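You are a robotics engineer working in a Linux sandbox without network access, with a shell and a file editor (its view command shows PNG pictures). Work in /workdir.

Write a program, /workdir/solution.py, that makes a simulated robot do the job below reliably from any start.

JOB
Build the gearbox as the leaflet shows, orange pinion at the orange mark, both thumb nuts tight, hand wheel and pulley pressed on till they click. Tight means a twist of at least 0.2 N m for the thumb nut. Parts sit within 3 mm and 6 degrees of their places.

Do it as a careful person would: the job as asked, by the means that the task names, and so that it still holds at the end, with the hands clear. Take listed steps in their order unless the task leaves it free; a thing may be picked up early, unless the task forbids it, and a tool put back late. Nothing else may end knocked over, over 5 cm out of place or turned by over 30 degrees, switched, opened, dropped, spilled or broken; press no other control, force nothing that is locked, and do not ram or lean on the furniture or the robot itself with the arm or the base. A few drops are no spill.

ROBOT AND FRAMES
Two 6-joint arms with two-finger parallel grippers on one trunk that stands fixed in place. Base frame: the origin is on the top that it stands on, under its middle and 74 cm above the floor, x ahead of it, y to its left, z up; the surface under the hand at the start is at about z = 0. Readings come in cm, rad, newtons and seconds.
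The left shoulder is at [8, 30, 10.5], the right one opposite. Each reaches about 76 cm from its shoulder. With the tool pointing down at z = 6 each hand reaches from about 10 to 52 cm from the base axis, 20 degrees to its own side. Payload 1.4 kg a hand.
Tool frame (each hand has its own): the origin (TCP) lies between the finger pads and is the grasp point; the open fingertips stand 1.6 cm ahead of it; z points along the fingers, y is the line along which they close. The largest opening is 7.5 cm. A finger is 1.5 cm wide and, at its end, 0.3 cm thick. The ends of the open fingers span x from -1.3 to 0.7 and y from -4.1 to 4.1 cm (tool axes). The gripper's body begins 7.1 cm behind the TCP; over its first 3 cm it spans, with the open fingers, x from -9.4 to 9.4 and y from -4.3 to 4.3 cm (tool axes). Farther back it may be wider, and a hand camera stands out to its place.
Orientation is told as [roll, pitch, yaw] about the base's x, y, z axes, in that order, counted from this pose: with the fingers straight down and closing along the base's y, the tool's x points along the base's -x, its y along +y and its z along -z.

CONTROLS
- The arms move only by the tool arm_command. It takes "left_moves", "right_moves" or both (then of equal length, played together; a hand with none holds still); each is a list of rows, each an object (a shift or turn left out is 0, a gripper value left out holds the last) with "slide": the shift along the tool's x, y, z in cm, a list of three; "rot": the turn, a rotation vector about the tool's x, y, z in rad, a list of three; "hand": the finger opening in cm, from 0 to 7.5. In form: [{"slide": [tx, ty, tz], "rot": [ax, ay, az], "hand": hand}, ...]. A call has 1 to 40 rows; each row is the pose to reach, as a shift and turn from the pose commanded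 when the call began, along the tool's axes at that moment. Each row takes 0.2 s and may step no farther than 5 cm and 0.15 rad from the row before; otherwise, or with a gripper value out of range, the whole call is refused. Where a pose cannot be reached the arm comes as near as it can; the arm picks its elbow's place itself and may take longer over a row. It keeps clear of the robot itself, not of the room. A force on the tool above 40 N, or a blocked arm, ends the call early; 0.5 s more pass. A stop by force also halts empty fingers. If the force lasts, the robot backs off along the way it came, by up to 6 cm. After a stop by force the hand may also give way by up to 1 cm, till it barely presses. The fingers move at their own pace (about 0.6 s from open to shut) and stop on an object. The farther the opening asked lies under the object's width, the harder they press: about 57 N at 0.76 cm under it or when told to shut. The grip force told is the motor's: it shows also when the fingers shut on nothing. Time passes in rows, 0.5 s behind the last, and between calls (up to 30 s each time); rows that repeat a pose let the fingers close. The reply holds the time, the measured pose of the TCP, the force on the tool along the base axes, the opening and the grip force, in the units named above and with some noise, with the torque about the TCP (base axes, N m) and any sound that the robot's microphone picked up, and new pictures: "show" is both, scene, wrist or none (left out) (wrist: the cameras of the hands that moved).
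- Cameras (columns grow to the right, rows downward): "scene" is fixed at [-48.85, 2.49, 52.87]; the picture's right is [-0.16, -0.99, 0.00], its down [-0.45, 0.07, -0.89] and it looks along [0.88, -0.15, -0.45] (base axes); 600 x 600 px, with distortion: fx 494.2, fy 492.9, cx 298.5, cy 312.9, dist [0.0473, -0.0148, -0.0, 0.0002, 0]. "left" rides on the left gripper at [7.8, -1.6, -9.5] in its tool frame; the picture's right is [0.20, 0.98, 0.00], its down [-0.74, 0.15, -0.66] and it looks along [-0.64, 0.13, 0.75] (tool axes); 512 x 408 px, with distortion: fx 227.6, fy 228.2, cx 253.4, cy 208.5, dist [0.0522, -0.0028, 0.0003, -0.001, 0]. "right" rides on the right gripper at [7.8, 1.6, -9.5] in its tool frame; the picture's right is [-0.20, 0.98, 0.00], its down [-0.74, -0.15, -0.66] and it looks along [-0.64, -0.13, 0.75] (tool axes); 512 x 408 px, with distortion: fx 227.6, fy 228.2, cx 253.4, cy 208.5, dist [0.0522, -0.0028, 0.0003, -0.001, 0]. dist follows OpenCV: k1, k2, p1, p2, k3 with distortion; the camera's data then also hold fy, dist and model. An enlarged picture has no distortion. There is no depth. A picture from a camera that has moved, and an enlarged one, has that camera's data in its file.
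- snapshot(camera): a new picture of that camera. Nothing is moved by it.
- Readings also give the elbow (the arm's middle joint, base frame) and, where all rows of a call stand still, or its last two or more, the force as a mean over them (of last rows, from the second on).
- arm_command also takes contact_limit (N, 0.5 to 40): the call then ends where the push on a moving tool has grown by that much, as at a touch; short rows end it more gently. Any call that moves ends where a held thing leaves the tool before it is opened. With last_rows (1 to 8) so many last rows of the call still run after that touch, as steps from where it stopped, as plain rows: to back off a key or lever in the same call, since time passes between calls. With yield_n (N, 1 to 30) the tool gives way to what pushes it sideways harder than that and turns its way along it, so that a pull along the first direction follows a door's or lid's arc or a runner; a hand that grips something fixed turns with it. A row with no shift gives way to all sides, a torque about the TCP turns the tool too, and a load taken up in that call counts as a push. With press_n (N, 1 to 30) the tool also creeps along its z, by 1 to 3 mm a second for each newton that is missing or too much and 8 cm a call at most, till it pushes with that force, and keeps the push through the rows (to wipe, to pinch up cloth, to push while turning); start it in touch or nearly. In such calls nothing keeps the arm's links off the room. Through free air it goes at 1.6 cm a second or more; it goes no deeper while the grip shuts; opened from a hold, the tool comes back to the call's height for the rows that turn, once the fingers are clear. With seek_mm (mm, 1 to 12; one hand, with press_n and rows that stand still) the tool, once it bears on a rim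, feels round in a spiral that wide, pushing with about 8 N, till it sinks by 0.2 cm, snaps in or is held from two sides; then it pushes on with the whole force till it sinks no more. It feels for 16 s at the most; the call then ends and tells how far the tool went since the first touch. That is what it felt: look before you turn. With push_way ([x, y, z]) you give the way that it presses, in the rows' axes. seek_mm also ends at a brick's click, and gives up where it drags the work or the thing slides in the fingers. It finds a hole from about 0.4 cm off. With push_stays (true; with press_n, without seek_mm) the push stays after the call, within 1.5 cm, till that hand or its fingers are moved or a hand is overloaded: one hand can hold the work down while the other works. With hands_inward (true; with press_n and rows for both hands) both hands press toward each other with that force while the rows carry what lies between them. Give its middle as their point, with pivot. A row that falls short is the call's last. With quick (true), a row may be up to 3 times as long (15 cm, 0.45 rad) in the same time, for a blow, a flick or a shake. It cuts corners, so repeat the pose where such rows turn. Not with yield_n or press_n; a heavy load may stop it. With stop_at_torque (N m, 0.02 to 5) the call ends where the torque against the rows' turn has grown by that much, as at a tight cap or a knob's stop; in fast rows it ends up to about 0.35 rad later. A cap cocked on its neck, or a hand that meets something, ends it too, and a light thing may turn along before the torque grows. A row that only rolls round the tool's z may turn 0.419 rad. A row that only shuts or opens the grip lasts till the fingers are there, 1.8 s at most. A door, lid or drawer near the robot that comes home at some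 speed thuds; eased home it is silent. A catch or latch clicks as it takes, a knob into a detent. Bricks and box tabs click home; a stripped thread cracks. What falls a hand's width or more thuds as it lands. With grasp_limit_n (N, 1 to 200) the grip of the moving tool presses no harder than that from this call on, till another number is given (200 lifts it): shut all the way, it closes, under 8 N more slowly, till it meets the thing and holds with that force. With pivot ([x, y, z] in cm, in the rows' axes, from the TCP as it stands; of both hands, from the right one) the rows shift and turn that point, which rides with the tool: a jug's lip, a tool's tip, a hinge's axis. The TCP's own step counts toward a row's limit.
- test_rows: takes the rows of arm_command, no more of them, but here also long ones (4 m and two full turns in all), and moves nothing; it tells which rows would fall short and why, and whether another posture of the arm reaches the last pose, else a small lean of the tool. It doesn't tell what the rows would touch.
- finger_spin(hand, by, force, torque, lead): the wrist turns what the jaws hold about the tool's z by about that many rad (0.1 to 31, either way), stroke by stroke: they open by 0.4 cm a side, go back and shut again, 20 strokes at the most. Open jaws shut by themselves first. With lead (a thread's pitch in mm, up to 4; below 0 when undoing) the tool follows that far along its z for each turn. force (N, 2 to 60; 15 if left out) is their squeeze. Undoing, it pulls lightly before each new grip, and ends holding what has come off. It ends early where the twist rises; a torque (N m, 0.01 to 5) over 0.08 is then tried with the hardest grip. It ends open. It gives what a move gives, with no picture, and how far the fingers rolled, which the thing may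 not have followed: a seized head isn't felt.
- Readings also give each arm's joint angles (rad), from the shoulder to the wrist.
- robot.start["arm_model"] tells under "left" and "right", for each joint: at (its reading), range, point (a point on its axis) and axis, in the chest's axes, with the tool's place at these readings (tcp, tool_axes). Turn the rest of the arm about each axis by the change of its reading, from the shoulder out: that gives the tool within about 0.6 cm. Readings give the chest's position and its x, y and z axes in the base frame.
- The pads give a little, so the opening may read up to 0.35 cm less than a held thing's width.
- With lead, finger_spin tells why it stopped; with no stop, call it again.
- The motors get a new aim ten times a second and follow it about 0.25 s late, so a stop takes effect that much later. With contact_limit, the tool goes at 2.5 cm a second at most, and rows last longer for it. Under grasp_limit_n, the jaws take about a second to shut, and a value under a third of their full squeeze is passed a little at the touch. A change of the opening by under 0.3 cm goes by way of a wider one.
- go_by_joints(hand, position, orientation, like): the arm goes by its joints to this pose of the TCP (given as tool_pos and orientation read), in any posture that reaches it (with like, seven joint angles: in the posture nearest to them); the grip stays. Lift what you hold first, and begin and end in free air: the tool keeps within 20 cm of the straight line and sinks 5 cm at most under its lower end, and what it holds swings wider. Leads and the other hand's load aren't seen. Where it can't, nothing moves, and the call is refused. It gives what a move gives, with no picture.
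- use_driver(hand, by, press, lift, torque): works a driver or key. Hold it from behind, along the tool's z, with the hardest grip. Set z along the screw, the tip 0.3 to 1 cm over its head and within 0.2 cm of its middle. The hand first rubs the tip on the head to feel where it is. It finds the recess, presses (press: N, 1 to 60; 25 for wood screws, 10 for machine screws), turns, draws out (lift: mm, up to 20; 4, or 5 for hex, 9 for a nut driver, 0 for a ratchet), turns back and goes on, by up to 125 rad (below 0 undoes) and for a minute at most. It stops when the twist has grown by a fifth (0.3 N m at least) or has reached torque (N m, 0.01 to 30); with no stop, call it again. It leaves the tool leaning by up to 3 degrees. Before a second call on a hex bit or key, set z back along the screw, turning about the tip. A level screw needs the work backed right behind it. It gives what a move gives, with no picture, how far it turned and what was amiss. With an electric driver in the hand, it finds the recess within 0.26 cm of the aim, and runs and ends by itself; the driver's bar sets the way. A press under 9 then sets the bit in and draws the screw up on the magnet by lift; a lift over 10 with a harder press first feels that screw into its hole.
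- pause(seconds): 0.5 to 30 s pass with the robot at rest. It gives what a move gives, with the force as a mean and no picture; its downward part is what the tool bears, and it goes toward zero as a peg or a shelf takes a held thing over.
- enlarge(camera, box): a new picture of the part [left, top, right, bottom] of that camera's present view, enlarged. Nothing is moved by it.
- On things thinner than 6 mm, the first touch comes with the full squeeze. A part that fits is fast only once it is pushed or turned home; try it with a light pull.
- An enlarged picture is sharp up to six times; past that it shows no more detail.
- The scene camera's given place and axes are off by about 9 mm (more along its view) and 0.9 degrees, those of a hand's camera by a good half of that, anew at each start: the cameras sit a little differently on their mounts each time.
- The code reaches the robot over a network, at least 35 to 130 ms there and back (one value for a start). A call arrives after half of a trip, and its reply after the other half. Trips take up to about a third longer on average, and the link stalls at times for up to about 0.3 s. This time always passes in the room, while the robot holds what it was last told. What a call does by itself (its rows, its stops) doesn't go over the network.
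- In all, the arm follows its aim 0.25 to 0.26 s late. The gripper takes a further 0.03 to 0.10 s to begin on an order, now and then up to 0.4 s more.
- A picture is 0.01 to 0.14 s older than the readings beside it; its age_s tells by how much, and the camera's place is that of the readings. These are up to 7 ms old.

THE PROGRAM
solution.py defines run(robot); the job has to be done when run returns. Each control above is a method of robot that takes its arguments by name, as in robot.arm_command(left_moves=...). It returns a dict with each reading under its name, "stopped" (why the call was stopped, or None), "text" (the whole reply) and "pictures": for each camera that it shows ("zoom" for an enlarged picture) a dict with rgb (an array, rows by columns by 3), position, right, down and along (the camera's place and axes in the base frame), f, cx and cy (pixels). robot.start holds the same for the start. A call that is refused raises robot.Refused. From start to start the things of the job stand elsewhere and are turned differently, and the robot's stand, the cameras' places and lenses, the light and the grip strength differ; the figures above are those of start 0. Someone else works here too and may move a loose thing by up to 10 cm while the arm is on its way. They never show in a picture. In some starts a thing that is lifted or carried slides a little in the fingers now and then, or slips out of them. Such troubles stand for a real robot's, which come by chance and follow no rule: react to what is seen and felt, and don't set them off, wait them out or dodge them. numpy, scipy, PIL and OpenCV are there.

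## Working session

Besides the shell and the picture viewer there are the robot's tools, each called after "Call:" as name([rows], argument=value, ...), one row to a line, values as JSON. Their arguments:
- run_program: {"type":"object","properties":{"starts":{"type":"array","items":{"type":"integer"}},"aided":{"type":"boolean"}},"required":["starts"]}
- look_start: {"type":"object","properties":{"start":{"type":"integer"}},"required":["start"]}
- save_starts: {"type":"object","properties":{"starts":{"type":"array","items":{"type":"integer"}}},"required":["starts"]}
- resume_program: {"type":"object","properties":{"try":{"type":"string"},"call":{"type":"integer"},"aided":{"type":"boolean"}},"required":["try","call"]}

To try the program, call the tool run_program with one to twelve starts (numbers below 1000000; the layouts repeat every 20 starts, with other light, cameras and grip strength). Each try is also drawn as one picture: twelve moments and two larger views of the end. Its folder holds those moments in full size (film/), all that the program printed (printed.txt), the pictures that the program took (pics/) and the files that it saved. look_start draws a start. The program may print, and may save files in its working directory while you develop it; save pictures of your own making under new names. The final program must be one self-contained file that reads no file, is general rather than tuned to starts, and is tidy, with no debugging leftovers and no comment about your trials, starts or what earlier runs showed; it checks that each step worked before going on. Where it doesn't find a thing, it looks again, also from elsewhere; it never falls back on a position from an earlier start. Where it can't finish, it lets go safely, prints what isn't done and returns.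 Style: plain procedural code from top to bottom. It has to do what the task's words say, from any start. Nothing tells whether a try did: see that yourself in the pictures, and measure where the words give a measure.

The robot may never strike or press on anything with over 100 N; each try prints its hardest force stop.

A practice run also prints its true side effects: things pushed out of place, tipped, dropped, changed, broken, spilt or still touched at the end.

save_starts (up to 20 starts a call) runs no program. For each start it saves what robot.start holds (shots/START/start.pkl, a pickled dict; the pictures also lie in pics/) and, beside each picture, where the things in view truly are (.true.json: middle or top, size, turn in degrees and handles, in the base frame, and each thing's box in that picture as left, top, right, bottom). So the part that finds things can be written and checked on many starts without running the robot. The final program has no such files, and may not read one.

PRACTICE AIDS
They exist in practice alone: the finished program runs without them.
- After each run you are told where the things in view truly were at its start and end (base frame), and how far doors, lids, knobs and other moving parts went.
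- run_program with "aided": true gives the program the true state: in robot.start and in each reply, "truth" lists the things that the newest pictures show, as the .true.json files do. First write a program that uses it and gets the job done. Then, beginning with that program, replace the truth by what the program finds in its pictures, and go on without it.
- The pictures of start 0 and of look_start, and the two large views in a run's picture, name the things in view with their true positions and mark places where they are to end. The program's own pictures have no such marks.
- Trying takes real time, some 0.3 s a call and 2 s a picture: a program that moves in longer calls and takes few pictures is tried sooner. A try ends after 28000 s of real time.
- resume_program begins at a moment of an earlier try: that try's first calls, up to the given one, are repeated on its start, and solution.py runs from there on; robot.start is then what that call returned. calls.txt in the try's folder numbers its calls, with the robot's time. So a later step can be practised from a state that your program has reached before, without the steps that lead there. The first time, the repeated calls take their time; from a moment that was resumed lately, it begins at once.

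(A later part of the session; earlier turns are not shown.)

```bash
cd /workdir; cat src/70_handling.py
```

```text
# ------------------------------------------------------------------------------ choosing a grip
# A grip is the pose of the thing in the tool frame. A station is a pose at which a thing is to be
# held, with how far the hand must be able to rise from there and how wide its fingers will open.

def grip_of(kind, lean, roll=0.0):
    turn = tool_turn(0, lean, roll)
    height = kind.low + 0.48 * np.cos(lean) + 0.62 * abs(np.sin(lean))
    return inverse(pose((0, 0, height) - turn[:, 2], turn))


def opening(kind, spare=1.4):
    return min(WIDEST, kind.width + spare)


def station(kind, T, rise=None):
    """A station on the table, or with a rise given, on the base."""
    clear = 2.2 if kind in (AXLE, COVER) else min(2.5, kind.height - kind.low + 0.8)
    return SimpleNamespace(pose=T, rise=rise or clear, gap=opening(kind, 0.7 if rise else 1.4), weight=1 if rise else 0.5)


def reach_cost(arm, T):
    """How awkward a tool pose is for the arm, or None if it is out of reach."""
    joints = joints_for(arm, T, 0.025)
    if joints is None:
        return None
    q = joints - arm.errors[:6]
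    spare = np.minimum(q - JOINT_LOW, JOINT_HIGH - q)
    failures = sum(other is arm and length((T - tool)[:2, 3]) < 3 and length(T[:3, :3] - tool[:3, :3]) < 0.5
                   for other, tool in world.failures)
    return 0.2 * q[5] ** 2 + 0.6 * q[4] ** 2 + 5 * max(0, 0.35 - spare[2]) + 8 * np.maximum(0, 0.1 - spare).sum() + 2 * failures


def best_posture(arm, thing, grip, stop):
    """The cost and the tool pose of the best way to hold a thing at a station."""
    kind, choices = thing.kind, []
    for spin in (0, np.pi) if kind is COVER else np.arange(36) * 10 * DEG:
        tool = stop.pose @ upright(0, 0, 0, spin) @ inverse(grip)
        costs = [reach_cost(arm, shifted(tool, (0, 0, z))) for z in (stop.rise, 0)]
        if None not in costs:
            choices.append((max(costs), tool))
    hand, columns, best = hand_balls(arm, stop.gap, False), all_columns([thing]), (np.inf, None)
    point = carry(stop.pose, (0, 0, kind.low / 2 + 0.3))
    aside = columns[np.linalg.norm(columns[:, :2] - point[:2], axis=1) > 0.5]
    for cost, tool in sorted(choices, key=lambda choice: choice[0]):
        if cost > best[0]:
            break
        room = min(room_at(arm, joints_for(arm, shifted(tool, (0, 0, z))), hand, columns)[0] for z in (0, 1.5, stop.rise))
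        body = moved_balls(tool, hand[hand[:, 3] > 0])
        sight = np.c_[point + np.outer(np.linspace(0.15, 0.9, 12), carry(tool, arm.mount[:3, 3]) - point), np.full(12, 0.4)]
        cost += 2.5 * max(0, 0.9 - room) + 0.3 * (column_gaps(sight, aside).min(1) < 0).sum()
        if room > 0.12 and (body[:, 2] - body[:, 3]).min() > 0.6 and cost < best[0]:
            best = (cost, tool)
    return best


def best_grip(arm, thing, stations, limit=np.inf):
    """The cheapest grip by which an arm can hold a thing at all of the stations, if under the limit."""
    kind, best = thing.kind, SimpleNamespace(cost=limit, tool=None)
    rolls = (0, 6, -6, 12, -12) if kind is COVER else (0,)
    tilts = [(lean, roll) for lean in (0, 6, -6, 12, -12, 18, -18, 24, -24, 30, 36, 42, 47, 51) for roll in rolls]
    for lean, roll in sorted(tilts, key=lambda tilt: np.hypot(tilt[0], 2 * tilt[1])):
        grip, cost, tools = grip_of(kind, lean * DEG, roll * DEG), (lean / 20) ** 2 + (roll / 10) ** 2, []
        for stop in stations:
            if cost < best.cost:
                more, tool = best_posture(arm, thing, grip, stop)
                cost, tools = cost + stop.weight * more, tools + [tool]
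        if cost < best.cost:
            best = SimpleNamespace(cost=cost, arm=arm, thing=thing, grip=grip, tool=tools[0])
    return best


def resting_places(thing, arms):
    """Stations at which a thing can be set down, those first that suit the arms best."""
    kind = thing.kind
    if kind is COVER:
        return [station(kind, shifted(world.rest.pose, (0, 0, REST.height)))]
    if kind is AXLE:
        holes = [world.rack.pose @ pose((x, 0, 0.4)) for x in RACK_X]
        return [station(kind, T) for T in holes if all(length((T - other.pose)[:2, 3]) > 1 for other in things_of(AXLE, "loose"))]
    reach = int((kind.radius + 2.5) / CELL) * 2 + 1
    bare = cv2.erode(cv2.blur(world.maps["table"], (3, 3)), np.ones((reach, reach))) > 0.55
    cells = GROUND[::6, ::6][bare[::6, ::6]]
    balls = np.c_[cells, np.zeros(len(cells))]
    room = column_gaps(balls, all_columns([thing]) + (0, 0, 0, 0, 0, 99, 0)).min(1) - kind.radius
    costs = sum((np.linalg.norm(cells - arm.stand[:3, 3], axis=1) - 30) ** 2 for arm in arms) / 40 + 1.5 * np.maximum(0, 7 - room)
    order = [index for index in np.argsort(costs)[:60] if room[index] > 3 and board_gap(balls[index:index + 1]) > kind.radius + 6]
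    return [station(kind, pose(cells[index])) for index in order[:12:2]]


# ------------------------------------------------------------------------------------ measuring

def occluders(skip, near, change=np.eye(4)):
    """The shapes and poses of the things near a place, which may hide others in a picture."""
    return [(thing.kind.shape, change @ thing.pose) for thing in standing_things(skip)
            if length(thing.pose[:2, 3] - near[:2]) < 7 + thing.kind.radius]


def fit_part(view, kind, guess, slack, search, others):
    """Fits a part, trying the turns of its teeth."""
    toothy = kind.period > 0 and kind is not COVER
    slack = np.r_[slack[:2], kind.period / 3 if toothy else slack[2] if kind is COVER else 1e-3, slack[3:]]
    starts = [guess @ upright(0, 0, 0, share * kind.period) for share in ((0, -1 / 3, 1 / 3) if toothy else (0,))]
    return best_of(fit(view, kind.shape, start, slack, search, others) for start in starts)


def measure_rack(view, search):
    """Notes the pose of the rack with the axles in it. Tells whether it is there."""
    axles = [(AXLE.shape, inverse(world.rack.pose) @ thing.pose) for thing in world.things if thing.holder is world.rack]
    shape = joined([(RACK.shape, np.eye(4))] + axles, 0.3)
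    others = occluders([thing for thing in world.things if thing.kind in (RACK, AXLE)], world.rack.pose[:3, 3])
    result = fit(view, shape, world.rack.pose, (0.004, 0.004, 0.05, 1, 1, 0.1), search, others)
    dlog("  rack found %.2f/%d" % (result.found, result.points), "moved mm", (result.pose - world.rack.pose)[:3, 3] * 10)  #D
    if result.found > 0.4:
        move_with(world.rack, result.pose)
    return result.found > 0.4


def missing(arm, thing, margin, search):
    """Looks closely at a loose thing and notes its pose. Gives what is not there: the thing, its rack, or None."""
    kind, racked = thing.kind, thing.holder is world.rack
    view = look(arm, carry(thing.pose, kind.hull), margin + 2.5 * racked)
    keep(view, "stand " + kind.name, guess=thing.pose, kind=kind.name, things=[(t.kind.name, t.pose) for t in standing_things()])  #D
    if racked and not measure_rack(view, search * 1.6):
        return world.rack
    others = occluders([thing], thing.pose[:3, 3])
    if racked:
        result = fit_part(view, kind, thing.pose, (0.012, 0.012, 0, 0.12, 0.12, 0.03), 0.25, others)
    else:
        height_slack = 0.1 + 0.008 * length((thing.pose - world.base.pose)[:2, 3])
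        result = fit_part(view, kind, thing.pose, (0.004, 0.004, 0.05, 1, 1, height_slack), search, others)
        result = best_of([result, fit_part(view, kind, result.pose, (0.004, 0.004, 0.05, 1, 1, 0.15), 0.15, others)])
    if kind is COVER and result.found < 0.88:
        guesses = [level(thing.pose, z) @ pose((x, 0, 0)) for z in (0, REST.height) for x in (-5, -2.5, 0, 2.5, 5)]
        result = best_of([result] + [fit(view, kind.shape, guess, (0.01, 0.03, 0.08, 1, 1, 0.2), 1.5) for guess in guesses])
    match = match_part(view, kind, result.pose) if kind in ROUND_PARTS else 1.0
    dlog("  stand", kind.name, "found %.2f/%d match %.2f" % (result.found, result.points, match), "moved mm", (result.pose - thing.pose)[:3, 3] * 10, "z %.2f" % result.pose[2, 3])  #D
    if result.found > (0.6 if kind is COVER else 0.25) and match > (0.15 if result.found > 0.7 else 0.35):
        thing.pose = result.pose
        return None
    return thing


def note_mistake(thing):
    """Notes that a thing is not to be had where it was thought to be, nor what it holds."""
    world.mistakes.append((thing.kind, thing.pose[:3, 3]))
    for other in world.things:
        if other is thing or other.holder is thing:
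            other.state = "lost"
    thing.holder = None


def measure_standing(arm, thing, margin, search):
    """Notes the pose of a loose thing, from a second picture if need be. Raises Trouble if it is not there."""
    if not missing(arm, thing, margin, search):
        return
    note_readings(world.robot.pause(seconds=0.5))
    absent = missing(arm, thing, margin + 1, search + 0.6)
    if absent:
        note_mistake(absent)
        raise Trouble("the " + absent.kind.name + " is not where it was")


def measure_held(arm, view):
    """Notes how the held thing sits in the fingers. That it has slid down is believed only if it shows clearly."""
    kind, guess = arm.held.kind, view.tool @ arm.first_grip
    near = fit_part(view, kind, guess, (0.006, 0.012, 0.01, 0.12, 0.06, 0.05), 0.25, [])
    slid = best_of(fit_part(view, kind, guess @ pose((0, 0, -drop)), (0.01, 0.04, 0.02, 0.07, 0.08, 0.13), 0.3, [])
                   for drop in ((0.25, 0.5, 0.8) if near.found < 0.88 else (0.25,)))
    dlog("  held", kind.name, "found %.2f/%d wide %.2f" % (near.found, near.points, slid.found), "moved mm", (inverse(view.tool) @ near.pose - arm.first_grip)[:3, 3] * 10, "wide", (inverse(view.tool) @ slid.pose - arm.first_grip)[:3, 3] * 10, to_twist(inverse(guess) @ slid.pose)[:2] / DEG, "gap", arm.gap)  #D
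    if slid.found > max(near.found + 0.13, 0.6):
        say("slid", kind.name, (inverse(view.tool) @ slid.pose - arm.first_grip)[:3, 3] * 10, to_twist(inverse(guess) @ slid.pose)[:2] / DEG)  #D
        arm.grip = arm.first_grip = inverse(view.tool) @ slid.pose
    elif near.found > 0.45:
        arm.grip = inverse(view.tool) @ near.pose


# ----------------------------------------------------------------------------- picking, putting

def holding(arm):
    return abs(arm.gap - arm.held.kind.width + 0.1) < 0.4


def foot_now(arm):
    return tool_now(arm) @ arm.grip


def over(arm, T, height, like=None):
    """The tool pose that holds the held thing at a height over T, turned as it is now or in a like pose."""
    spin = wrap(heading((tool_now(arm) if like is None else like) @ arm.grip) - heading(T))
    spin = round(spin / np.pi) * np.pi if arm.held.kind is COVER else spin
    return T @ upright(0, 0, height, spin) @ inverse(arm.grip)


def lift(arm, height):
    """Draws the hand straight up as far as the arm allows, and leaning from there on."""
    here = tool_now(arm)
    steps = np.linspace(0, height, int(height / 0.8) + 2)[1:]
    path = [joints_for(arm, shifted(here, (0, 0, z)), -0.02) for z in steps]
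    path = [raised(arm, here, here[2, 3] + z) if joints is None else joints for joints, z in zip(path, steps)]
    corners = [true_joints(arm)] + [joints for joints in path if joints is not None]
    unstopped(follow(arm, [row for a, b in zip(corners, corners[1:]) for row in np.linspace(a, b, 2 + int(length(b - a) / 0.08))[1:]] or corners))


def shut_on(arm, thing):
    """Shuts the fingers on a thing between them."""
    grip, period = inverse(tool_now(arm)) @ thing.pose, thing.kind.period
    askew = np.arctan2(grip[1, 0], grip[1, 1])
    grip = grip @ upright(0, 0, 0, -(round(askew / period) * period if period else askew))
    set_fingers(arm, 0)
    grip[1, 3] = grip[1, 3] if thing.holder is world.base else -grip[1, 2] * (thing.kind.low + 0.5)
    arm.held, arm.grip, arm.first_grip, thing.state = thing, grip, grip, "held"
    dlog("  shut: gap %.2f" % arm.gap, "grip N", world.last[arm.side + "_grasp_force"])  #D
    if not holding(arm):
        raise Trouble("the fingers missed the " + thing.kind.name)


def reach_for(plan, measure):
    """Brings the open fingers down round a thing, measuring it from afar and from close by."""
    arm, thing, kind = plan.arm, plan.thing, plan.thing.kind
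    offset, first_heading = (plan.tool - thing.pose)[:3, 3], heading(thing.pose)

    def grip_pose(height):
        turn = rot((0, 0, wrap(heading(thing.pose) - first_heading) * (kind is COVER)))
        height += max(0, -0.2 - kind.low - thing.pose[2, 3]) * (kind is COVER)
        return pose(thing.pose[:3, 3] + turn @ offset + (0, 0, height), turn @ plan.tool[:3, :3])

    world.attempted = (arm, plan.tool)
    top = STUD_TOP if thing.holder is world.base else thing.pose[2, 3] + kind.height
    above = top + 1.5 - thing.pose[2, 3] - kind.low
    travel(arm, raised(arm, plan.tool, plan.tool[2, 3] + above), opening(kind, 0.9 if thing.holder is world.base else 1.4))
    measure(arm, thing, 2.0, 1.2)
    arrive(arm, raised(arm, grip_pose(0), grip_pose(above)[2, 3]))
    slide_to(arm, grip_pose(0.7), 0.8)
    measure(arm, thing, 0.8, 0.4)
    settle(arm, grip_pose(0.5))
    with suppress(Trouble):
        slide_to(arm, grip_pose(0), 0.25)
        if length((tool_now(arm) - grip_pose(0))[:3, 3]) > 0.2:
            dlog("  near grip, off mm", (tool_now(arm) - grip_pose(0))[:3, 3] * 10, "F", world.last[arm.side + "_wrist_force"])  #D
            slide_to(arm, grip_pose(0), 0.15)
    dlog("  at grip, off mm", (tool_now(arm) - grip_pose(0))[:3, 3] * 10, "F", world.last[arm.side + "_wrist_force"])  #D
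    if length((tool_now(arm) - grip_pose(0))[:3, 3]) > 0.5:
        raise Trouble("the fingers do not get round the " + kind.name)


def pick(plan):
    arm, thing = plan.arm, plan.thing
    dlog("pick", thing.kind.name, arm.side, "cost %.1f lean %.0f" % (plan.cost, np.arccos(-plan.grip[2, 2]) / DEG), thing.pose[:3, 3])  #D
    reach_for(plan, measure_standing)
    thing.holder = None
    shut_on(arm, thing)
    slide_to(arm, shifted(tool_now(arm), (0, 0, station(thing.kind, thing.pose).rise)), 0.6)
    if not holding(arm):
        raise Trouble("the " + thing.kind.name + " slipped out")


def let_go(arm, holder, rise):
    """Opens the fingers and draws them up clear of the thing."""
    relax(arm)
    thing = arm.held
    thing.pose, thing.state, thing.holder = foot_now(arm), "built" if holder is world.base else "loose", holder
    arm.held = None
    set_fingers(arm, opening(thing.kind, 0.8))
    lift(arm, rise)


def put_down(arm, stops):
    """Sets the held thing down at the first of the stations that the arm can serve."""
    thing, kind = arm.held, arm.held.kind
    choices = [(*best_posture(arm, thing, arm.grip, stop), stop, rank) for rank, stop in enumerate(stops)]
    cost, tool, stop, _ = min(choices, key=lambda choice: choice[0] + choice[3], default=(np.inf, None, None, 0))
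    if tool is None:
        raise Trouble("there is no place to put the " + kind.name)
    dlog("put down", kind.name, stop.pose[:3, 3], "cost %.1f" % cost)  #D
    world.attempted = (arm, tool)
    travel(arm, raised(arm, tool, tool[2, 3] + stop.rise + 1))
    view = look(arm, carry(stop.pose, kind.hull * (1, 1, 2)), 3.5)
    measure_held(arm, view)
    if kind is AXLE:
        before = world.rack.pose
        measure_rack(view, 0.6)
        stop.pose = world.rack.pose @ inverse(before) @ stop.pose
    elif kind is not COVER and share_of(view, "table", carry(stop.pose, np.vstack([ring(r, r, 0) for r in (kind.radius, kind.radius + 1)]))) < 0.3:
        raise Trouble("the place for the " + kind.name + " is not free")
    slide_to(arm, over(arm, stop.pose, 1.9 if kind is AXLE else 0.6, tool), 0.8)
    settle(arm, over(arm, stop.pose, 1.9 if kind is AXLE else 0.6))
    slide_to(arm, over(arm, stop.pose, -0.3), 0.15, touching=True)
    dlog("  down mm", (foot_now(arm) - stop.pose)[:3, 3] * 10, "F", world.last[arm.side + "_wrist_force"])  #D
    if (foot_now(arm) - stop.pose)[2, 3] > 0.6:
        raise Trouble("the " + kind.name + " does not go down")
    let_go(arm, world.rack if kind is AXLE else None, kind.height - kind.low + 1)
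    thing.pose = stop.pose if kind is AXLE else level(thing.pose, stop.pose[2, 3])
```

```bash
cd /workdir; cat src/40_arms.py src/50_room.py
```

```text
# ----------------------------------------------------------------------------------------- arms
# An arm's errors hold, for its six joints each, the offset, the sag under load and the slack, then
# how its camera sits against the given mount, and how its stand sits on the table. Friction leaves
# a joint behind its aim, according to the way it went last; its lag is what it did beyond that.

FRICTION = np.array([0.29, 0.3, 0.31, 0.62, 0.56, 0.56]) * DEG
FRICTION_MIDDLE = np.array([0, 0.1, -0.1, 0.1, 0.05, 0]) * DEG
USUAL_ERRORS = np.r_[[0] * 6, 0, 0.04, 0.1, 0.17, 0.25, 0, -0.18, [-0.06] * 5, [0] * 7, -0.7, [0] * 4] * DEG
ERROR_SIZES = np.r_[np.r_[1, 1, 1.2, 4, 3, 3, [0.15] * 6, [0.05] * 6, [0.6] * 3] * DEG, 0.5, 0.5, 1, DEG, DEG, 1e-4, 2, 2, 1]
PICTURE_SIZE = np.array([512, 408])

world = SimpleNamespace()


def read_tool(reply, side):
    roll, pitch, yaw = reply[side + "_orientation"]
    return pose(reply[side + "_tool_pos"], rot((0, 0, yaw)) @ rot((0, pitch, 0)) @ rot((roll, 0, 0)) @ DOWN)


def given_camera(picture):
    left, _, right = np.linalg.svd(np.stack([picture["right"], picture["down"], picture["along"]], 1))
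    return pose(picture["position"], left @ right)


def make_arm(side, start):
    tool, picture = read_tool(start, side), start["pictures"][side]
    stand = pose(STANDS[side])
    q = backward(stand, tool)
    return SimpleNamespace(
        side=side, nominal=stand, stand=stand, q=q, aim=q.copy(), home=q.copy(), way=np.zeros(6), lag=np.zeros(6),
        checks=10, errors=USUAL_ERRORS.copy(), gap=start[side + "_finger_gap"], mount=inverse(tool) @ given_camera(picture), table=TABLE_RGB,
        lens=(picture["f"], np.array([picture["cx"], picture["cy"]]), picture["dist"][0]),
        fingers=None, sightings=[], held=None, grip=None, first_grip=None)


def note_readings(reply):
    world.heard += str(reply.get("heard") or "")
    for arm in world.arms:
        q = backward(arm.nominal, read_tool(reply, arm.side))
        arm.q, arm.gap = arm.q if q is None else q, reply[arm.side + "_finger_gap"]
    return reply


def joint_errors(arm, q, way):
    return arm.errors[:6] + arm.errors[6:12] * weight_torques(q) + arm.errors[12:18] * way


def lead(q, way):
    """How far the aim has to lie ahead of the readings at which the joints are to rest."""
    torques = weight_torques(q) * DEG
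    return way * (FRICTION + 0.09 * np.abs(torques)) + FRICTION_MIDDLE - 0.03 * torques


def true_joints(arm):
    return arm.q + joint_errors(arm, arm.q, arm.way)


def tool_at(arm, q, way):
    return forward(arm.stand, q + joint_errors(arm, q, way))


def tool_now(arm):
    return forward(arm.stand, true_joints(arm))


def joints_for(arm, T, margin=0.0):
    """The true joint angles for a tool pose, or None if it is out of reach."""
    joints = backward(arm.stand, T)
    return joints if joints is not None and within_limits(joints - arm.errors[:6], margin) else None


def camera_in_tool(arm):
    return arm.mount @ from_twist(arm.errors[18:24])


def place_view(view):
    """Sets a picture's tool and camera poses by the arm's present calibration."""
    view.tool = tool_at(view.arm, view.q, view.way)
    view.camera, view.layers = view.tool @ camera_in_tool(view.arm), {}
    return view


def make_view(arm, picture):
    return place_view(SimpleNamespace(
        arm=arm, rgb=picture["rgb"], f=picture["f"], centre=np.array([picture["cx"], picture["cy"]]),
        q=arm.q, way=arm.way, gap=arm.gap, other=arm_balls(other_arm(arm), true_joints(other_arm(arm))),
        blur=2.0 + 0.3 * picture["f"] / arm.lens[0]))


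def look(arm, points=None, margin=1.0):
    """A picture from the hand's camera, once that is still, enlarged round the points with a margin in cm."""
    low, high = np.zeros(2), PICTURE_SIZE
    if points is not None:
        f, centre, bulge = arm.lens
        local = carry(inverse(tool_now(arm) @ camera_in_tool(arm)), points)
        depths = np.maximum(local[:, 2:], 3.0)
        flat = np.clip(local[:, :2] / depths, -1.2, 1.2)
        pixels = centre + f * flat * (1 + bulge * (flat * flat).sum(1, keepdims=True))
        first, last = np.clip([(pixels - f * margin / depths).min(0), (pixels + f * margin / depths).max(0)], 0, PICTURE_SIZE)
        size = PICTURE_SIZE * np.clip(((last - first) / PICTURE_SIZE).max(), 0.28, 1)
        low = np.clip((first + last - size) / 2, 0, PICTURE_SIZE - size)
        high = low + size
    for _ in range(3):
        picture = world.robot.enlarge(camera=arm.side, box=[int(value) for value in (*low, *high)])["pictures"]["zoom"]
        drift = to_twist(inverse(forward(arm.nominal, arm.q) @ arm.mount) @ given_camera(picture))
        if length(drift[3:]) < 0.22 and length(drift[:3]) < 0.5 * DEG:
            break
        dlog("  drift", drift[3:] * 10, drift[:3] / DEG)  #D
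        note_readings(world.robot.pause(seconds=0.5))
    return make_view(arm, picture)


def send(arm, aims, gap=None, **options):
    """One command through these joint aims."""
    origin, rows = inverse(forward(arm.nominal, arm.aim)), []
    for aim in aims:
        twist = to_twist(origin @ forward(arm.nominal, aim))
        rows.append({"slide": twist[3:].tolist(), "rot": twist[:3].tolist()})
        if gap is not None:
            rows[-1]["hand"] = float(np.clip(gap, 0, WIDEST))
    reply = note_readings(world.robot.arm_command(**{arm.side + "_moves": rows}, **options))
    note_short(arm, aims, reply)  #D
    arm.aim = aims[-1]
    if "out of reach" in reply["text"]:
        reply = {**reply, "stopped": "it cannot go there"}
    if reply["stopped"]:
        arm.aim, arm.way, arm.lag, arm.checks = arm.q, np.zeros(6), np.zeros(6), 0
    return reply


def follow(arm, path, gap=None, rest=1, touching=False, **options):
    """Moves through true joint angles, each aim set ahead by the friction."""
    start, way, aims, ways = true_joints(arm), arm.way, [], []
    joints = start
    world.before = (arm.q, arm.way, arm.aim)  #D
    for goal in list(path) + [path[-1]] * rest:
        moving = ((goal - joints) * way > 0) | (np.abs(goal - joints) > 0.12 * DEG)
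        way, joints = np.where(moving, np.sign(goal - joints), way), np.where(moving, goal, joints)
        q, lag = joints - joint_errors(arm, joints - arm.errors[:6], way), 0.8 * arm.lag * np.exp(-np.abs(joints - start) / DEG)
        last, aim = aims[-1] if aims else arm.aim, q + lead(q, way) + lag
        step = to_twist(inverse(forward(arm.nominal, last)) @ forward(arm.nominal, aim))
        count = 1 + int(max(length(step[:3]) / 0.14, length(step[3:]) / 4.6))
        aims += list(np.linspace(last, aim, count + 1)[1:])
        ways += [way] * count
    for rows in np.array_split(np.arange(len(aims)), 1 + len(aims) // 28):
        arm.way, arm.lag = ways[rows[-1]], lag
        reply = send(arm, [aims[row] for row in rows], gap, **options)
        if reply["stopped"]:
            return reply
    note_follow(arm, way, touching)  #D
    if not touching:
        arm.checks += 1
        lag = arm.aim - arm.q - lead(arm.q, way)
        arm.aim, arm.lag = arm.aim - lag / arm.checks, np.clip(lag - lag / arm.checks, -DEG, DEG)
    return reply


def between(A, B, share):
    return pose(A[:3, 3] + share * (B[:3, 3] - A[:3, 3]), rot(share * rotvec(B[:3, :3] @ A[:3, :3].T)) @ A[:3, :3])


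def unstopped(reply):
    if reply["stopped"]:
        raise Trouble("the hand was stopped: " + str(reply["stopped"]))
    return reply


def slide_to(arm, T, pace=1.5, **options):
    """Moves the tool straight to a pose, by so many cm a row."""
    start = tool_now(arm)
    twist = to_twist(inverse(start) @ T)
    count = int(np.ceil(max(length(twist[3:]) / pace, length(twist[:3]) / 0.08, 1)))
    path = [joints_for(arm, between(start, T, (row + 1) / count), -0.03) for row in range(count)]
    if any(joints is None for joints in path):
        raise Trouble("a pose is out of reach")
    return unstopped(follow(arm, path, **options))


def settle(arm, T, gap=None):
    """Takes up a pose close by, with every joint arriving the way that it will go on downward."""
    goal, lower = joints_for(arm, T, -0.03), joints_for(arm, shifted(T, (0, 0, -1)), -0.1)
    if goal is None or lower is None:
        raise Trouble("a pose is out of reach")
    way = np.where(np.abs(lower - goal) > 0.1 * DEG, np.sign(lower - goal), 1)
    run_up = way * np.maximum(0.45 * DEG, 0.4 * np.abs(lower - goal))
    unstopped(follow(arm, [goal - share * run_up for share in (1, 1, 0.5, 0.15, 0)], gap))


def relax(arm):
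    """Takes the pressure off what the hand touches."""
    arm.way, arm.lag = np.zeros(6), np.zeros(6)
    send(arm, [arm.q + lead(arm.q, arm.way)])


def set_fingers(arm, gap, **options):
    return send(arm, [arm.aim] * 2, gap, **options)


# ----------------------------------------------------------------------------- keeping clear
# The arms are covered with balls (x, y, z, radius). What stands on the table is a set of columns,
# the leaflets and the wall are boards. Daring, from 0 to 2, trims the margins for a part in a tight spot.

def finger_balls():
    balls = []
    for z in np.r_[np.arange(1.6, -1.5, -0.4), np.arange(-1.6, -4.7, -0.75)]:
        thick = np.interp(-z, (-1.6, 0, 1.5, 4.6), (0.3, 0.8, 1.6, 2.6))
        far = np.interp(-z, (-1.6, 1.2, 4.6), (-0.6, -2.7, -5.0))
        for x in np.linspace(far, 0.7, int(np.ceil((0.7 - far) / 0.55)) + 1):
            balls += [(x, y, z, 0) for y in np.linspace(0, thick, 2 + int(thick / 1.2))]
    return np.array(balls)


FINGER_BALLS = finger_balls()
BODY_BALLS = np.array([(x, y, -5.5, 0.8) for x in np.linspace(-8.7, 0.5, 9) for y in np.linspace(-5.2, 5.2, 9)]
                      + [(-4.4, 0, -10.5, 5.0), (-4.4, 0, -16, 4.0), (3, 0, -11.5, 2.8)])
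LINK_BALLS = ((0, (0, 0, 8), 6.0), (1, (2, 0, 15), 5.0), (1, (2, 0, 22), 5.0), (1, (2, 0, 30), 5.0), (1, (2, 0, 37), 5.5),
              (2, (8, 0, 42), 5.0), (2, (14, 0, 43), 4.5), (2, (20, 0, 43), 4.5), (3, (26.5, 0, 43), 4.5),
              (3, (31.5, 0, 41), 4.0), (3, (31.5, 0, 36), 4.0))
UPPER_ARM_BALLS = np.array([(2, 0, z, 3.8) for z in np.arange(10.5, 38, 2.5)])
FOOT_BALLS = np.array([(0, y, 2.7, 4.7) for y in np.linspace(-7.4, 7.4, 7)] + [(0, 0, z, 5.4) for z in (5, 7.5, 10)])
POLE = np.array([(0, 0, 0, 0, radius, top, 0) for radius, top in ((5.0, 3.5), (4.0, 9), (2.0, 13))])
MAST_BALLS = np.array([(-0.38 * (z - 10), 0, z, 2.3) for z in np.arange(10, 60, 2.5)])


def hand_balls(arm, gap, load=True):
    """The balls of the hand and of what it holds, in the tool frame."""
    finger = FINGER_BALLS + (0, gap / 2, 0, 0)
    balls = [finger, finger * (1, -1, 1, 1), BODY_BALLS, [(7.9, arm.mount[1, 3], -11.2, 2.0)]]
    if load and arm.held:
        points = carry(arm.grip, arm.held.kind.hull)
        balls.append(np.c_[points, np.zeros(len(points))])
    return np.vstack(balls)


def moved_balls(T, balls):
    return np.c_[carry(T, balls[:, :3]), balls[:, 3]]


def link_balls(arm, joints):
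    links = link_poses(arm.stand, joints)
    return np.array([(*carry(links[link], middle), radius) for link, middle, radius in LINK_BALLS])


def placed_columns(shape, T):
    """A shape's columns where it stands, each with its heading as a seventh number."""
    tops = carry(T, shape.columns[:, [0, 1, 5]])
    return np.c_[tops[:, :2], shape.columns[:, 2:5], tops[:, 2], np.full(len(tops), heading(T))]


def robot_columns():
    return np.vstack([POLE, [(x, y, 3.6, 10, 0, 2.2, 0) for x, y, _ in STANDS.values()]])


def standing_things(skip=()):
    return [thing for thing in world.things if thing.state not in ("held", "lost") and not any(thing is other for other in skip)]


def all_columns(skip=()):
    return np.vstack([robot_columns()] + [placed_columns(thing.kind.shape, thing.pose) for thing in standing_things(skip)])


def column_gaps(balls, columns):
    away = balls[:, None, :2] - columns[:, :2]
    cos, sin = np.cos(columns[:, 6]), np.sin(columns[:, 6])
    along = np.maximum(np.abs(away[..., 0] * cos + away[..., 1] * sin) - columns[:, 2], 0)
    across = np.maximum(np.abs(away[..., 1] * cos - away[..., 0] * sin) - columns[:, 3], 0)
    flat, up = np.hypot(along, across) - columns[:, 4] - 1e-3, balls[:, 2:3] - columns[:, 5]
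    return np.where((flat > 0) & (up > 0), np.hypot(flat, up), np.where(flat > -2e-3, np.maximum(flat, up), up)) - balls[:, 3:]


def board_gap(balls):
    least = 99.0
    for board in world.boards:
        local = carry(inverse(board.pose), balls[:, :3])
        front = (-local[:, 1] + local[:, 2] * np.tan(board.lean)) * np.cos(board.lean)
        outside = np.c_[np.abs(local[:, 0]) - board.half, np.maximum(front, local[:, 1] - 20), local[:, 2] - board.height]
        gaps = np.linalg.norm(np.maximum(outside, 0), axis=1) + np.minimum(outside.max(1), 0)
        least = min(least, (gaps - balls[:, 3]).min())
    return least


def body_gap(arm, joints, hand):
    """The least gap that the robot reckons between a hand and its pole, its arms' feet and the hand's own upper arm."""
    links = link_poses(arm.nominal, joints - arm.errors[:6])
    balls = moved_balls(links[-1] @ TOOL_AT_ZERO, hand)
    columns = np.vstack([POLE, (*other_arm(arm).nominal[:2, 3], 0, 0, 9.0, 20, 0)])
    body = [MAST_BALLS, moved_balls(links[1], UPPER_ARM_BALLS)] + [FOOT_BALLS + (*stand, 0) for stand in STANDS.values()]
    return min(column_gaps(balls, columns).min(), gap_between(balls, np.vstack(body)))


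def room_at(arm, joints, hand, columns):
    """The least gap between the arm and the room in this posture, and the hand's lowest point."""
    balls = moved_balls(forward(arm.stand, joints), hand)
    middle, low = balls[:, :2].mean(0), (balls[:, 2] - balls[:, 3]).min()
    reach = np.hypot(columns[:, 2], columns[:, 3]) + columns[:, 4] + 22
    near = columns[(np.linalg.norm(columns[:, :2] - middle, axis=1) < reach) & (columns[:, 5] > low - 3)]
    few, links = (np.arange(len(hand)) % 5 == 0) | (hand[:, 3] > 1), link_balls(arm, joints)[1:]
    gaps = [board_gap(np.vstack([balls[few], links])) - 0.6 + 0.8 * world.daring, gap_between(links, MAST_BALLS) - 2,
            np.interp(body_gap(arm, joints, hand[few]) + 0.3 * world.daring, (-9, 0, 2, 3), (-9, 0, 1, 3))]
    if len(near):
        gaps.append(column_gaps(balls[balls[:, 2] - balls[:, 3] < near[:, 5].max() + 3], near).min(initial=3.0))
    return min(gaps), low


def arm_balls(arm, joints):
    hand = np.array([(0, 0, -1, 4.5), (-4, 0, -6, 6.5), (-4.4, 0, -13, 5), (7, 0, -11, 4)])
    return np.vstack([link_balls(arm, joints), moved_balls(forward(arm.stand, joints), hand)])


def gap_between(first, second):
    return (np.linalg.norm(first[:, None, :3] - second[:, :3], axis=2) - first[:, 3:] - second[:, 3]).min()


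def other_arm(arm):
    return world.arms[arm is world.arms[0]]


# ----------------------------------------------------------------------------------- travelling

JOINT_LEVERS = np.array([35, 35, 30, 25, 20, 12])


def raised(arm, T, height):
    """The joints that put the tool above its pose at a height, leaning as far as that needs."""
    wrist = carry(T, WRIST_IN_TOOL) - arm.stand[:3, 3]
    outward = np.array([wrist[0], wrist[1], 0]) / length(wrist[:2])
    for lean in np.arange(0, 61, 6) * DEG:
        turn = rot(np.cross(outward, (0, 0, lean))) @ T[:3, :3]
        joints = joints_for(arm, pose((*T[:2, 3], max(height, T[2, 3])), turn), 0.02)
        if joints is not None:
            return joints
    return None


def tucked(arm, swing, elbow=18, shoulder=-21, spin=0):
    """The joints of an arm with its hand held high, swung to a bearing. The other angles are in degrees."""
    return np.r_[swing, np.array([shoulder, elbow, -10, 0, spin]) * DEG] + arm.errors[:6]


def paced(arm, corners):
    """Rows along straight legs in joint space, starting and ending gently."""
    marks = [0.0]
    for a, b in zip(corners, corners[1:]):
        poses = [forward(arm.stand, a + share * (b - a)) for share in np.linspace(0, 1, 5)]
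        steps = np.array([to_twist(inverse(A) @ B) for A, B in zip(poses, poses[1:])]) * 4
        marks.append(marks[-1] + 1e-3 + max(np.linalg.norm(steps[:, 3:], axis=1).max() / 3.2,
                                            np.linalg.norm(steps[:, :3], axis=1).max() / 0.1, np.abs(b - a).max() / 0.13))
    speeds = np.r_[0.35, 0.7, np.ones(max(0, int(np.ceil(marks[-1] - 2.1)))), 0.7, 0.35]
    along = np.cumsum(speeds) / speeds.sum() * marks[-1]
    return np.array([np.interp(along, marks, column) for column in np.array(corners).T]).T


def line_between(a, b):
    return np.linspace(a, b, 2 + int(length((b - a) * JOINT_LEVERS) / 1.5))[1:]


def grow(tree, target, clear):
    """Lengthens the branch that ends nearest to a posture as far toward it as is clear."""
    branch = tree[np.linalg.norm((np.array([branch[-1] for branch in tree]) - target) * JOINT_LEVERS, axis=1).argmin()]
    steps = list(takewhile(clear, line_between(branch[-1], target)))
    tree += [branch + [joints] for joints in steps[::-4]]
    return branch + steps[-1:]


def explore(arm, ends, lifted, clear):
    """The corners of a clear way between two postures, from random trees that grow out of both, or None."""
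    trees, swings = [[[joints]] for joints in ends], [joints[0] for joints in ends]
    for tree, joints in zip(trees, lifted):
        grow(tree, joints, clear)
    for count in range(1200):
        shoulder, elbow, pitch, roll = world.dice.triangular((-0.9, -0.7, -0.8, -0.4), (-0.6, 0.4, 0, 0), (0.8, 0.9, 0.4, 0.4))
        swing, spin = world.dice.uniform((min(swings) - 0.3, -1.9), (max(swings) + 0.3, 1.9))
        target = np.array([swing, shoulder, elbow, pitch - shoulder - elbow, roll, spin])
        if within_limits(target - arm.errors[:6], 0.03):
            own = grow(trees[count % 2], target, clear)
            other = grow(trees[1 - count % 2], own[-1], clear)
            if np.allclose(own[-1], other[-1]):
                corners = (own + other[-2::-1])[::-1 if count % 2 else 1]
                for k in range(len(corners) - 2, 0, -1):
                    if all(map(clear, line_between(corners[k - 1], corners[k + 1]))):
                        del corners[k]
                return corners
    return None


def route(arm, goal, gap):
    """The rows of a way to the goal that keeps clear, or None."""
    start, hand, columns = true_joints(arm), hand_balls(arm, max(gap, arm.gap)), all_columns()
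    other = arm_balls(other_arm(arm), true_joints(other_arm(arm)))
    ends = [forward(arm.stand, joints) for joints in (start, goal)]
    rooms = [room_at(arm, joints, hand, columns) for joints in (start, goal)]
    apart = min(5.0, gap_between(arm_balls(arm, start), other), max(-1.0, gap_between(arm_balls(arm, goal), other))) - 0.5

    def clear(joints):
        room, low = room_at(arm, joints, hand, columns)
        distances = [length((forward(arm.stand, joints) - T)[:2, 3]) for T in ends]
        wanted = min(1.2, *(room_there - 0.3 + 0.25 * d for (room_there, _), d in zip(rooms, distances)))
        floor = min(7.5, *(low_there - 0.5 + 0.6 * max(0, d - 3) for (_, low_there), d in zip(rooms, distances)))
        return room >= wanted and low >= floor and gap_between(arm_balls(arm, joints), other) >= apart

    inner = [tucked(arm, joints[0]) for joints in (start, goal)]
    lifts = [[raised(arm, T, height) for T in ends] for height in (13, 17, 10.5)]
    lifts = [[own if lifted is None else lifted for own, lifted in zip((start, goal), pair)] for pair in lifts]
    for vias in [[]] + [[up, *middle, down] for up, down in lifts for middle in ([], inner[:1], inner[1:], inner)]:
        path = paced(arm, [start, *vias, goal])
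        if all(clear(joints) for first in range(3) for joints in path[first::3]):
            return path
    corners = explore(arm, (start, goal), lifts[0], clear)
    dlog("  explored", corners and np.array(corners) / DEG)  #D
    return corners and paced(arm, corners)


def make_way(arm, goal):
    """Draws the other arm in and swings it aside, if it is near this arm's goal."""
    other, here = other_arm(arm), true_joints(arm)
    needed = np.vstack([arm_balls(arm, here + share * (goal - here)) for share in (0.25, 0.5, 0.75, 1)])
    if gap_between(needed, arm_balls(other, true_joints(other))[2:]) > 8:
        return
    hand, columns, choices = hand_balls(other, other.gap), all_columns(), []
    for joints in [tucked(other, swing, *bend) for swing in np.arange(-105, 106, 15) * DEG for bend in ((18, -21), (-8, 6))]:
        if room_at(other, joints, hand, columns)[0] > 1.2:
            spare = min(14.0, gap_between(needed, arm_balls(other, joints)[2:]))
            choices.append((2 * length(joints - tucked(other, other.home[0])) - spare, joints))
    for _, joints in sorted(choices, key=lambda choice: choice[0]):
        path = route(other, joints, other.gap)
        if path is not None:
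            follow(other, path)
            return


def travel(arm, goal, gap=None):
    """Moves through free air to true joint angles."""
    if goal is None:
        raise Trouble("a pose is out of reach")
    make_way(arm, goal)
    path = route(arm, goal, arm.gap if gap is None else gap)
    if path is None:
        raise Trouble("there is no clear way")
    unstopped(follow(arm, path, gap))
    if np.abs(true_joints(arm) - goal).max() > 6 * DEG:
        dlog("  off", (true_joints(arm) - goal) / DEG, goal / DEG)  #D
        raise Trouble("the arm did not arrive")


def arrive(arm, goal):
    """Travels to a posture and makes sure that the tool has come to rest close to it."""
    travel(arm, goal)
    for limit in (0.35, 0.5, 1.0):
        if length((tool_now(arm) - forward(arm.stand, goal))[:3, 3]) < limit:
            return
        dlog("  arrive off mm", (tool_now(arm) - forward(arm.stand, goal))[:3, 3] * 10)  #D
        unstopped(follow(arm, [goal]))
    raise Trouble("the arm did not arrive")


def viewpoints(arm, point, distances, yaws=(0, -35, 35, -70, 70), rolls=(0,), lowest=8.5):
    """Clear postures that have the point in the camera's view, above the fingers."""
    bearing = np.arctan2(*(point - arm.stand[:3, 3])[1::-1])
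    mount, hand, columns = camera_in_tool(arm), hand_balls(arm, WIDEST), all_columns()
    for distance in distances:
        sight = carry(mount, distance * np.array([0, -0.35, 0.94]))
        for lean in (0, 12, 24, 36, 48):
            for yaw in yaws:
                for roll in rolls:
                    turn = tool_turn(bearing + yaw * DEG, lean * DEG, roll * DEG)
                    joints = joints_for(arm, pose(point - turn @ sight, turn), 0.06)
                    if joints is not None:
                        room, low = room_at(arm, joints, hand, columns)
                        if room > 2 and low > lowest:
                            yield joints
```

```bash
cd /workdir; cat src/68_survey.py; grep -n "RACK_X\|^RACK\|^AXLE\|^NUT\|^STANDS" src/*.py | head -30; sed -n '/^def note_rack/,/^def note_cover/p' src/65_finding.py; tail -25 runs/031_start113/dlog.txt; tail -8 runs/031_start113/calls.txt | cut -c1-250; ls runs/031_start113/film
```

```text
# ------------------------------------------------------------------------------- looking about

def views_from(arm, postures):
    """Wide pictures from those of the postures that the arm can get to."""
    views = []
    for joints in postures:
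        try:
            if room_at(arm, joints, hand_balls(arm, WIDEST), all_columns())[0] > 0.8:
                travel(arm, joints, None if arm.held else WIDEST)
                views.append(look(arm))
                keep(views[-1], "wide")  #D
        except Trouble as trouble:
            dlog("  no view:", trouble)  #D
            if arm.held and not holding(arm):
                raise trouble
    return views


def outward(arm):
    return np.sign(STANDS[arm.side][1])


def sweep(arm, elbow, first, last):
    """Pictures with the arm drawn in, from one bearing to another, counted outward in degrees."""
    bearings = np.linspace(first, last, int(np.ceil(abs(last - first) / 34)) + 1)
    return views_from(arm, [tucked(arm, outward(arm) * bearing * DEG, elbow) for bearing in bearings])


def home_bearing(arm):
    return outward(arm) * arm.home[0] / DEG


def lost_things():
    return [thing for thing in world.things if thing.state == "lost"]


def lost_kinds():
    return [kind for kind in ROUND_PARTS if things_of(kind, "lost")]


def note_things(findings, least_score):
    """Notes those of the lost things that have been found. Gives the places that remain in doubt."""
    if world.base.state == "lost":
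        note_base(findings.maps, findings.view)
    if world.cover.state == "lost":
        note_cover(findings.maps)
    if world.rack.state == "lost":
        note_rack(findings.maps)
    return note_round_parts(findings.spots, least_score)


def lookouts():
    """Postures from which the hand cameras look over the table."""
    return [(arm, tucked(arm, outward(arm) * bearing * DEG, elbow, shoulder, spin))
            for arm in world.arms for bearing in range(-115, 81, 15) for spin in (0, -90, 90)
            for shoulder, elbow in ((-21, 25), (-21, 2), (3, 0), (25, -27))]


def shown_by(arm, joints, cells):
    """How well a posture shows each of these cells, in the part of the picture that is above the fingers."""
    local = carry(inverse(forward(arm.stand, joints) @ camera_in_tool(arm)), cells)
    flat = local[:, :2] / np.maximum(local[:, 2:], 1e-3)
    return (np.abs(flat[:, 0]) < 0.98) * (np.abs(flat[:, 1] + 0.48) < 0.33) * (1 - np.exp(-500 / (local ** 2).sum(1)))


def search(things, effort, findings=None):
    """Looks wherever least has been seen, first round the places at which these lost things were. Tells whether one was found."""
    postures, cells, findings = lookouts(), GROUND[::4, ::4].reshape(-1, 3), findings or scan([])
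    open_table = np.array([board_gap(np.r_[cell, 0][None]) > 0 for cell in cells])
    open_table &= np.min([np.linalg.norm(cells - stand, axis=1) for stand in STANDS.values()], 0) < 65
    likely = nearness(world.base.pose, 25) + 0.05 + 30 * sum(nearness(thing.pose, 6) for thing in things if thing.seen)
    doubts = note_round_parts(findings.spots, 1.0)
    for count in range(effort):
        need = (likely + 200 * sum(nearness(T, 1.5) for T in doubts)) * np.exp(-findings.weights["table"] / 2)
        need = need[::4, ::4].ravel() * open_table
        postures.sort(key=lambda entry: need @ shown_by(*entry, cells) / (2 + length(entry[1] - entry[0].q)))
        views = []
        while postures and not views:
            arm, joints = postures.pop()
            views = views_from(arm, [joints])
        if views:
            doubts = note_things(scan(views, lost_kinds(), findings), max(0.45, 0.56 - 0.01 * count))
        if any(thing.state != "lost" for thing in things):
            return True
    return False


def survey():
    """Finds the leaflets, the base and the parts, and calibrates the arms."""
    views = []
    for arm in world.arms:
        travel(arm, tucked(arm, arm.home[0], 0), WIDEST)
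    for arm in world.arms:
        own = sweep(arm, 0, home_bearing(arm), -65)
        learn_table_colour(arm, own)
        views += own
    note_boards(scan(views).maps)
    for arm in world.arms:
        views += sweep(arm, 25, -95, home_bearing(arm))
    if not calibrate_by(views):
        for arm in world.arms:
            views += sweep(arm, 25, home_bearing(arm) + 25, 60) + sweep(arm, 10, 60, -80)
        if not calibrate_by(views):
            raise GiveUp("the base is nowhere to be seen")
    note_boards(scan(views).maps)
    for arm in world.arms:
        views += views_from(arm, base_postures(arm))
    calibrate_by(views)
    findings = scan(views, ROUND_PARTS)
    note_things(findings, 0.56)
    note_boards(findings.maps)
    while lost_things() and search(lost_things(), 10, findings):
        continue
    world.maps = findings.maps
    for thing in world.things:
        thing.seen = thing.state != "lost"
src/10_geometry.py:93:STANDS = {"left": np.array([6.0, 30.0, 0.0]), "right": np.array([6.0, -30.0, 0.0])}
src/20_shapes.py:78:AXLE_X = (-5.4675, -1.8225, 1.8225, 5.4675)
src/20_shapes.py:80:RACK_X = (-5.4, -1.8, 1.8, 5.4)
src/20_shapes.py:91:RACK = make_kind("axle rack", "grey", [block(7.2, 2.0, 0, 2.0, "grey")], 0.3, np.pi)
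src/20_shapes.py:93:AXLE = make_kind(
src/20_shapes.py:110:NUT = make_kind(
src/70_handling.py:80:        holes = [world.rack.pose @ pose((x, 0, 0.4)) for x in RACK_X]
src/80_building.py:8:NUT_START = 6.7
src/80_building.py:432:                    + [make_thing(AXLE, pose((x, 0, 0.4)), world.rack) for x in RACK_X]
def note_rack(maps):
    grey = (maps["rack"] - 0.15 * maps["paper"]) * outside(all_columns(), 0.5)
    found = best_boxes([(grey, 1.6, 0, 0, 7, 1.5), (grey, -0.6, 0, 0, 9, 3.5), (maps["table"], 0.5, 0, 0, 11, 5.5),
                        (nearness(world.base.pose, 30), 0.4, 0, 0, 1, 1)], np.pi, 2)
    dlog("rack", [(round(s, 2), T[:2, 3], round(heading(T) / DEG)) for s, T in found])  #D
    score, T = found[0]
    if score > 1.4:
        move_with(world.rack, turned_like(T, world.rack.pose))
        for thing in world.things:
            if thing is world.rack or thing.holder is world.rack:
                thing.state = "fixed" if thing is world.rack else "loose"


def note_cover(maps):
[1023 1755s]   hover miss mm [0.55 0.03 4.74] tilt [-0.2   0.03]
[1024 1758s]   entered mm [-0.39  0.43 -8.12] F [1.4, -0.6, 2.4]
[1025 1759s]    !! ['heard: snap']
[1025 1759s]   press mm [-0.58  0.49  0.07] F [1.4, 3.4, 5.2] snap
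[1029 1762s]   base found 0.82/160 moved mm [-0.31 -1.35  0.06] turned -0.20
[1029 1762s]   seated pulley found 1.00/76 off mm [0.63 0.66 0.51]
[1029 1762s] == hand wheel cpu 96
[1029 1762s] pick hand wheel right cost 0.7 lean 0 [ 46.63 -43.14   0.  ]
[1031 1768s]   stand hand wheel found 0.91/104 match 0.92 moved mm [0.28 0.54 2.86] z 0.29
[1034 1772s]   stand hand wheel found 0.86/104 match 0.92 moved mm [ 0.19 -2.07 -0.42] z 0.24
[1036 1775s]   near grip, off mm [ 0.93 -0.61  1.83] F [0.3, -1.1, 2.4]
[1037 1776s]   at grip, off mm [ 0.26 -0.11 -1.05] F [0.0, -0.8, 2.3]
[1038 1778s]   shut: gap 5.26 grip N 55.7
[1041 1784s]   held hand wheel found 0.80/87 wide 0.80 moved mm [-0.05  0.25 -0.05] wide [-0.21  0.22  0.18] [ 0.33 -0.02] gap 5.26
[1041 1784s]   base found 0.91/139 moved mm [-0.57  2.22  0.41] turned 0.25
[1044 1788s]   held hand wheel found 0.79/87 wide 0.79 moved mm [-0.05  0.25 -0.08] wide [-0.17  0.23  0.1 ] [0.32 0.03] gap 5.26
[1044 1788s]   base found 0.73/146 moved mm [0.82 0.04 0.26] turned -0.02
[1044 1788s]   hover miss mm [0.75 0.71 4.46] tilt [ 0.15 -0.21]
[1045 1790s]   hover miss mm [ 0.29 -0.09  5.66] tilt [-0.04  0.11]
[1046 1793s]   entered mm [-0.11 -0.4  -8.17] F [0.4, -1.8, 3.1]
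[1047 1794s]    !! ['heard: snap']
[1047 1794s]   press mm [ 0.   -0.28 -0.07] F [-0.6, -0.9, 5.6] snap
[1051 1797s]   base found 0.86/177 moved mm [-1.31 -0.06 -0.05] turned 0.16
[1051 1797s]   seated hand wheel found 0.87/104 off mm [0.14 0.16 0.14]
[1052 1800s] cpu 98
1045 1790.0 s arm_command
1046 1792.6 s arm_command
1047 1793.8 s arm_command
1048 1794.6 s arm_command
1049 1795.6 s arm_command
1050 1797.4 s arm_command
1051 1797.5 s enlarge
1052 1800.1 s arm_command
00_0s.png
01_52s.png
02_101s.png
03_179s.png
04_289s.png
05_452s.png
06_624s.png
07_858s.png
08_1058s.png
09_1302s.png
10_1521s.png
11_1800s.png
```

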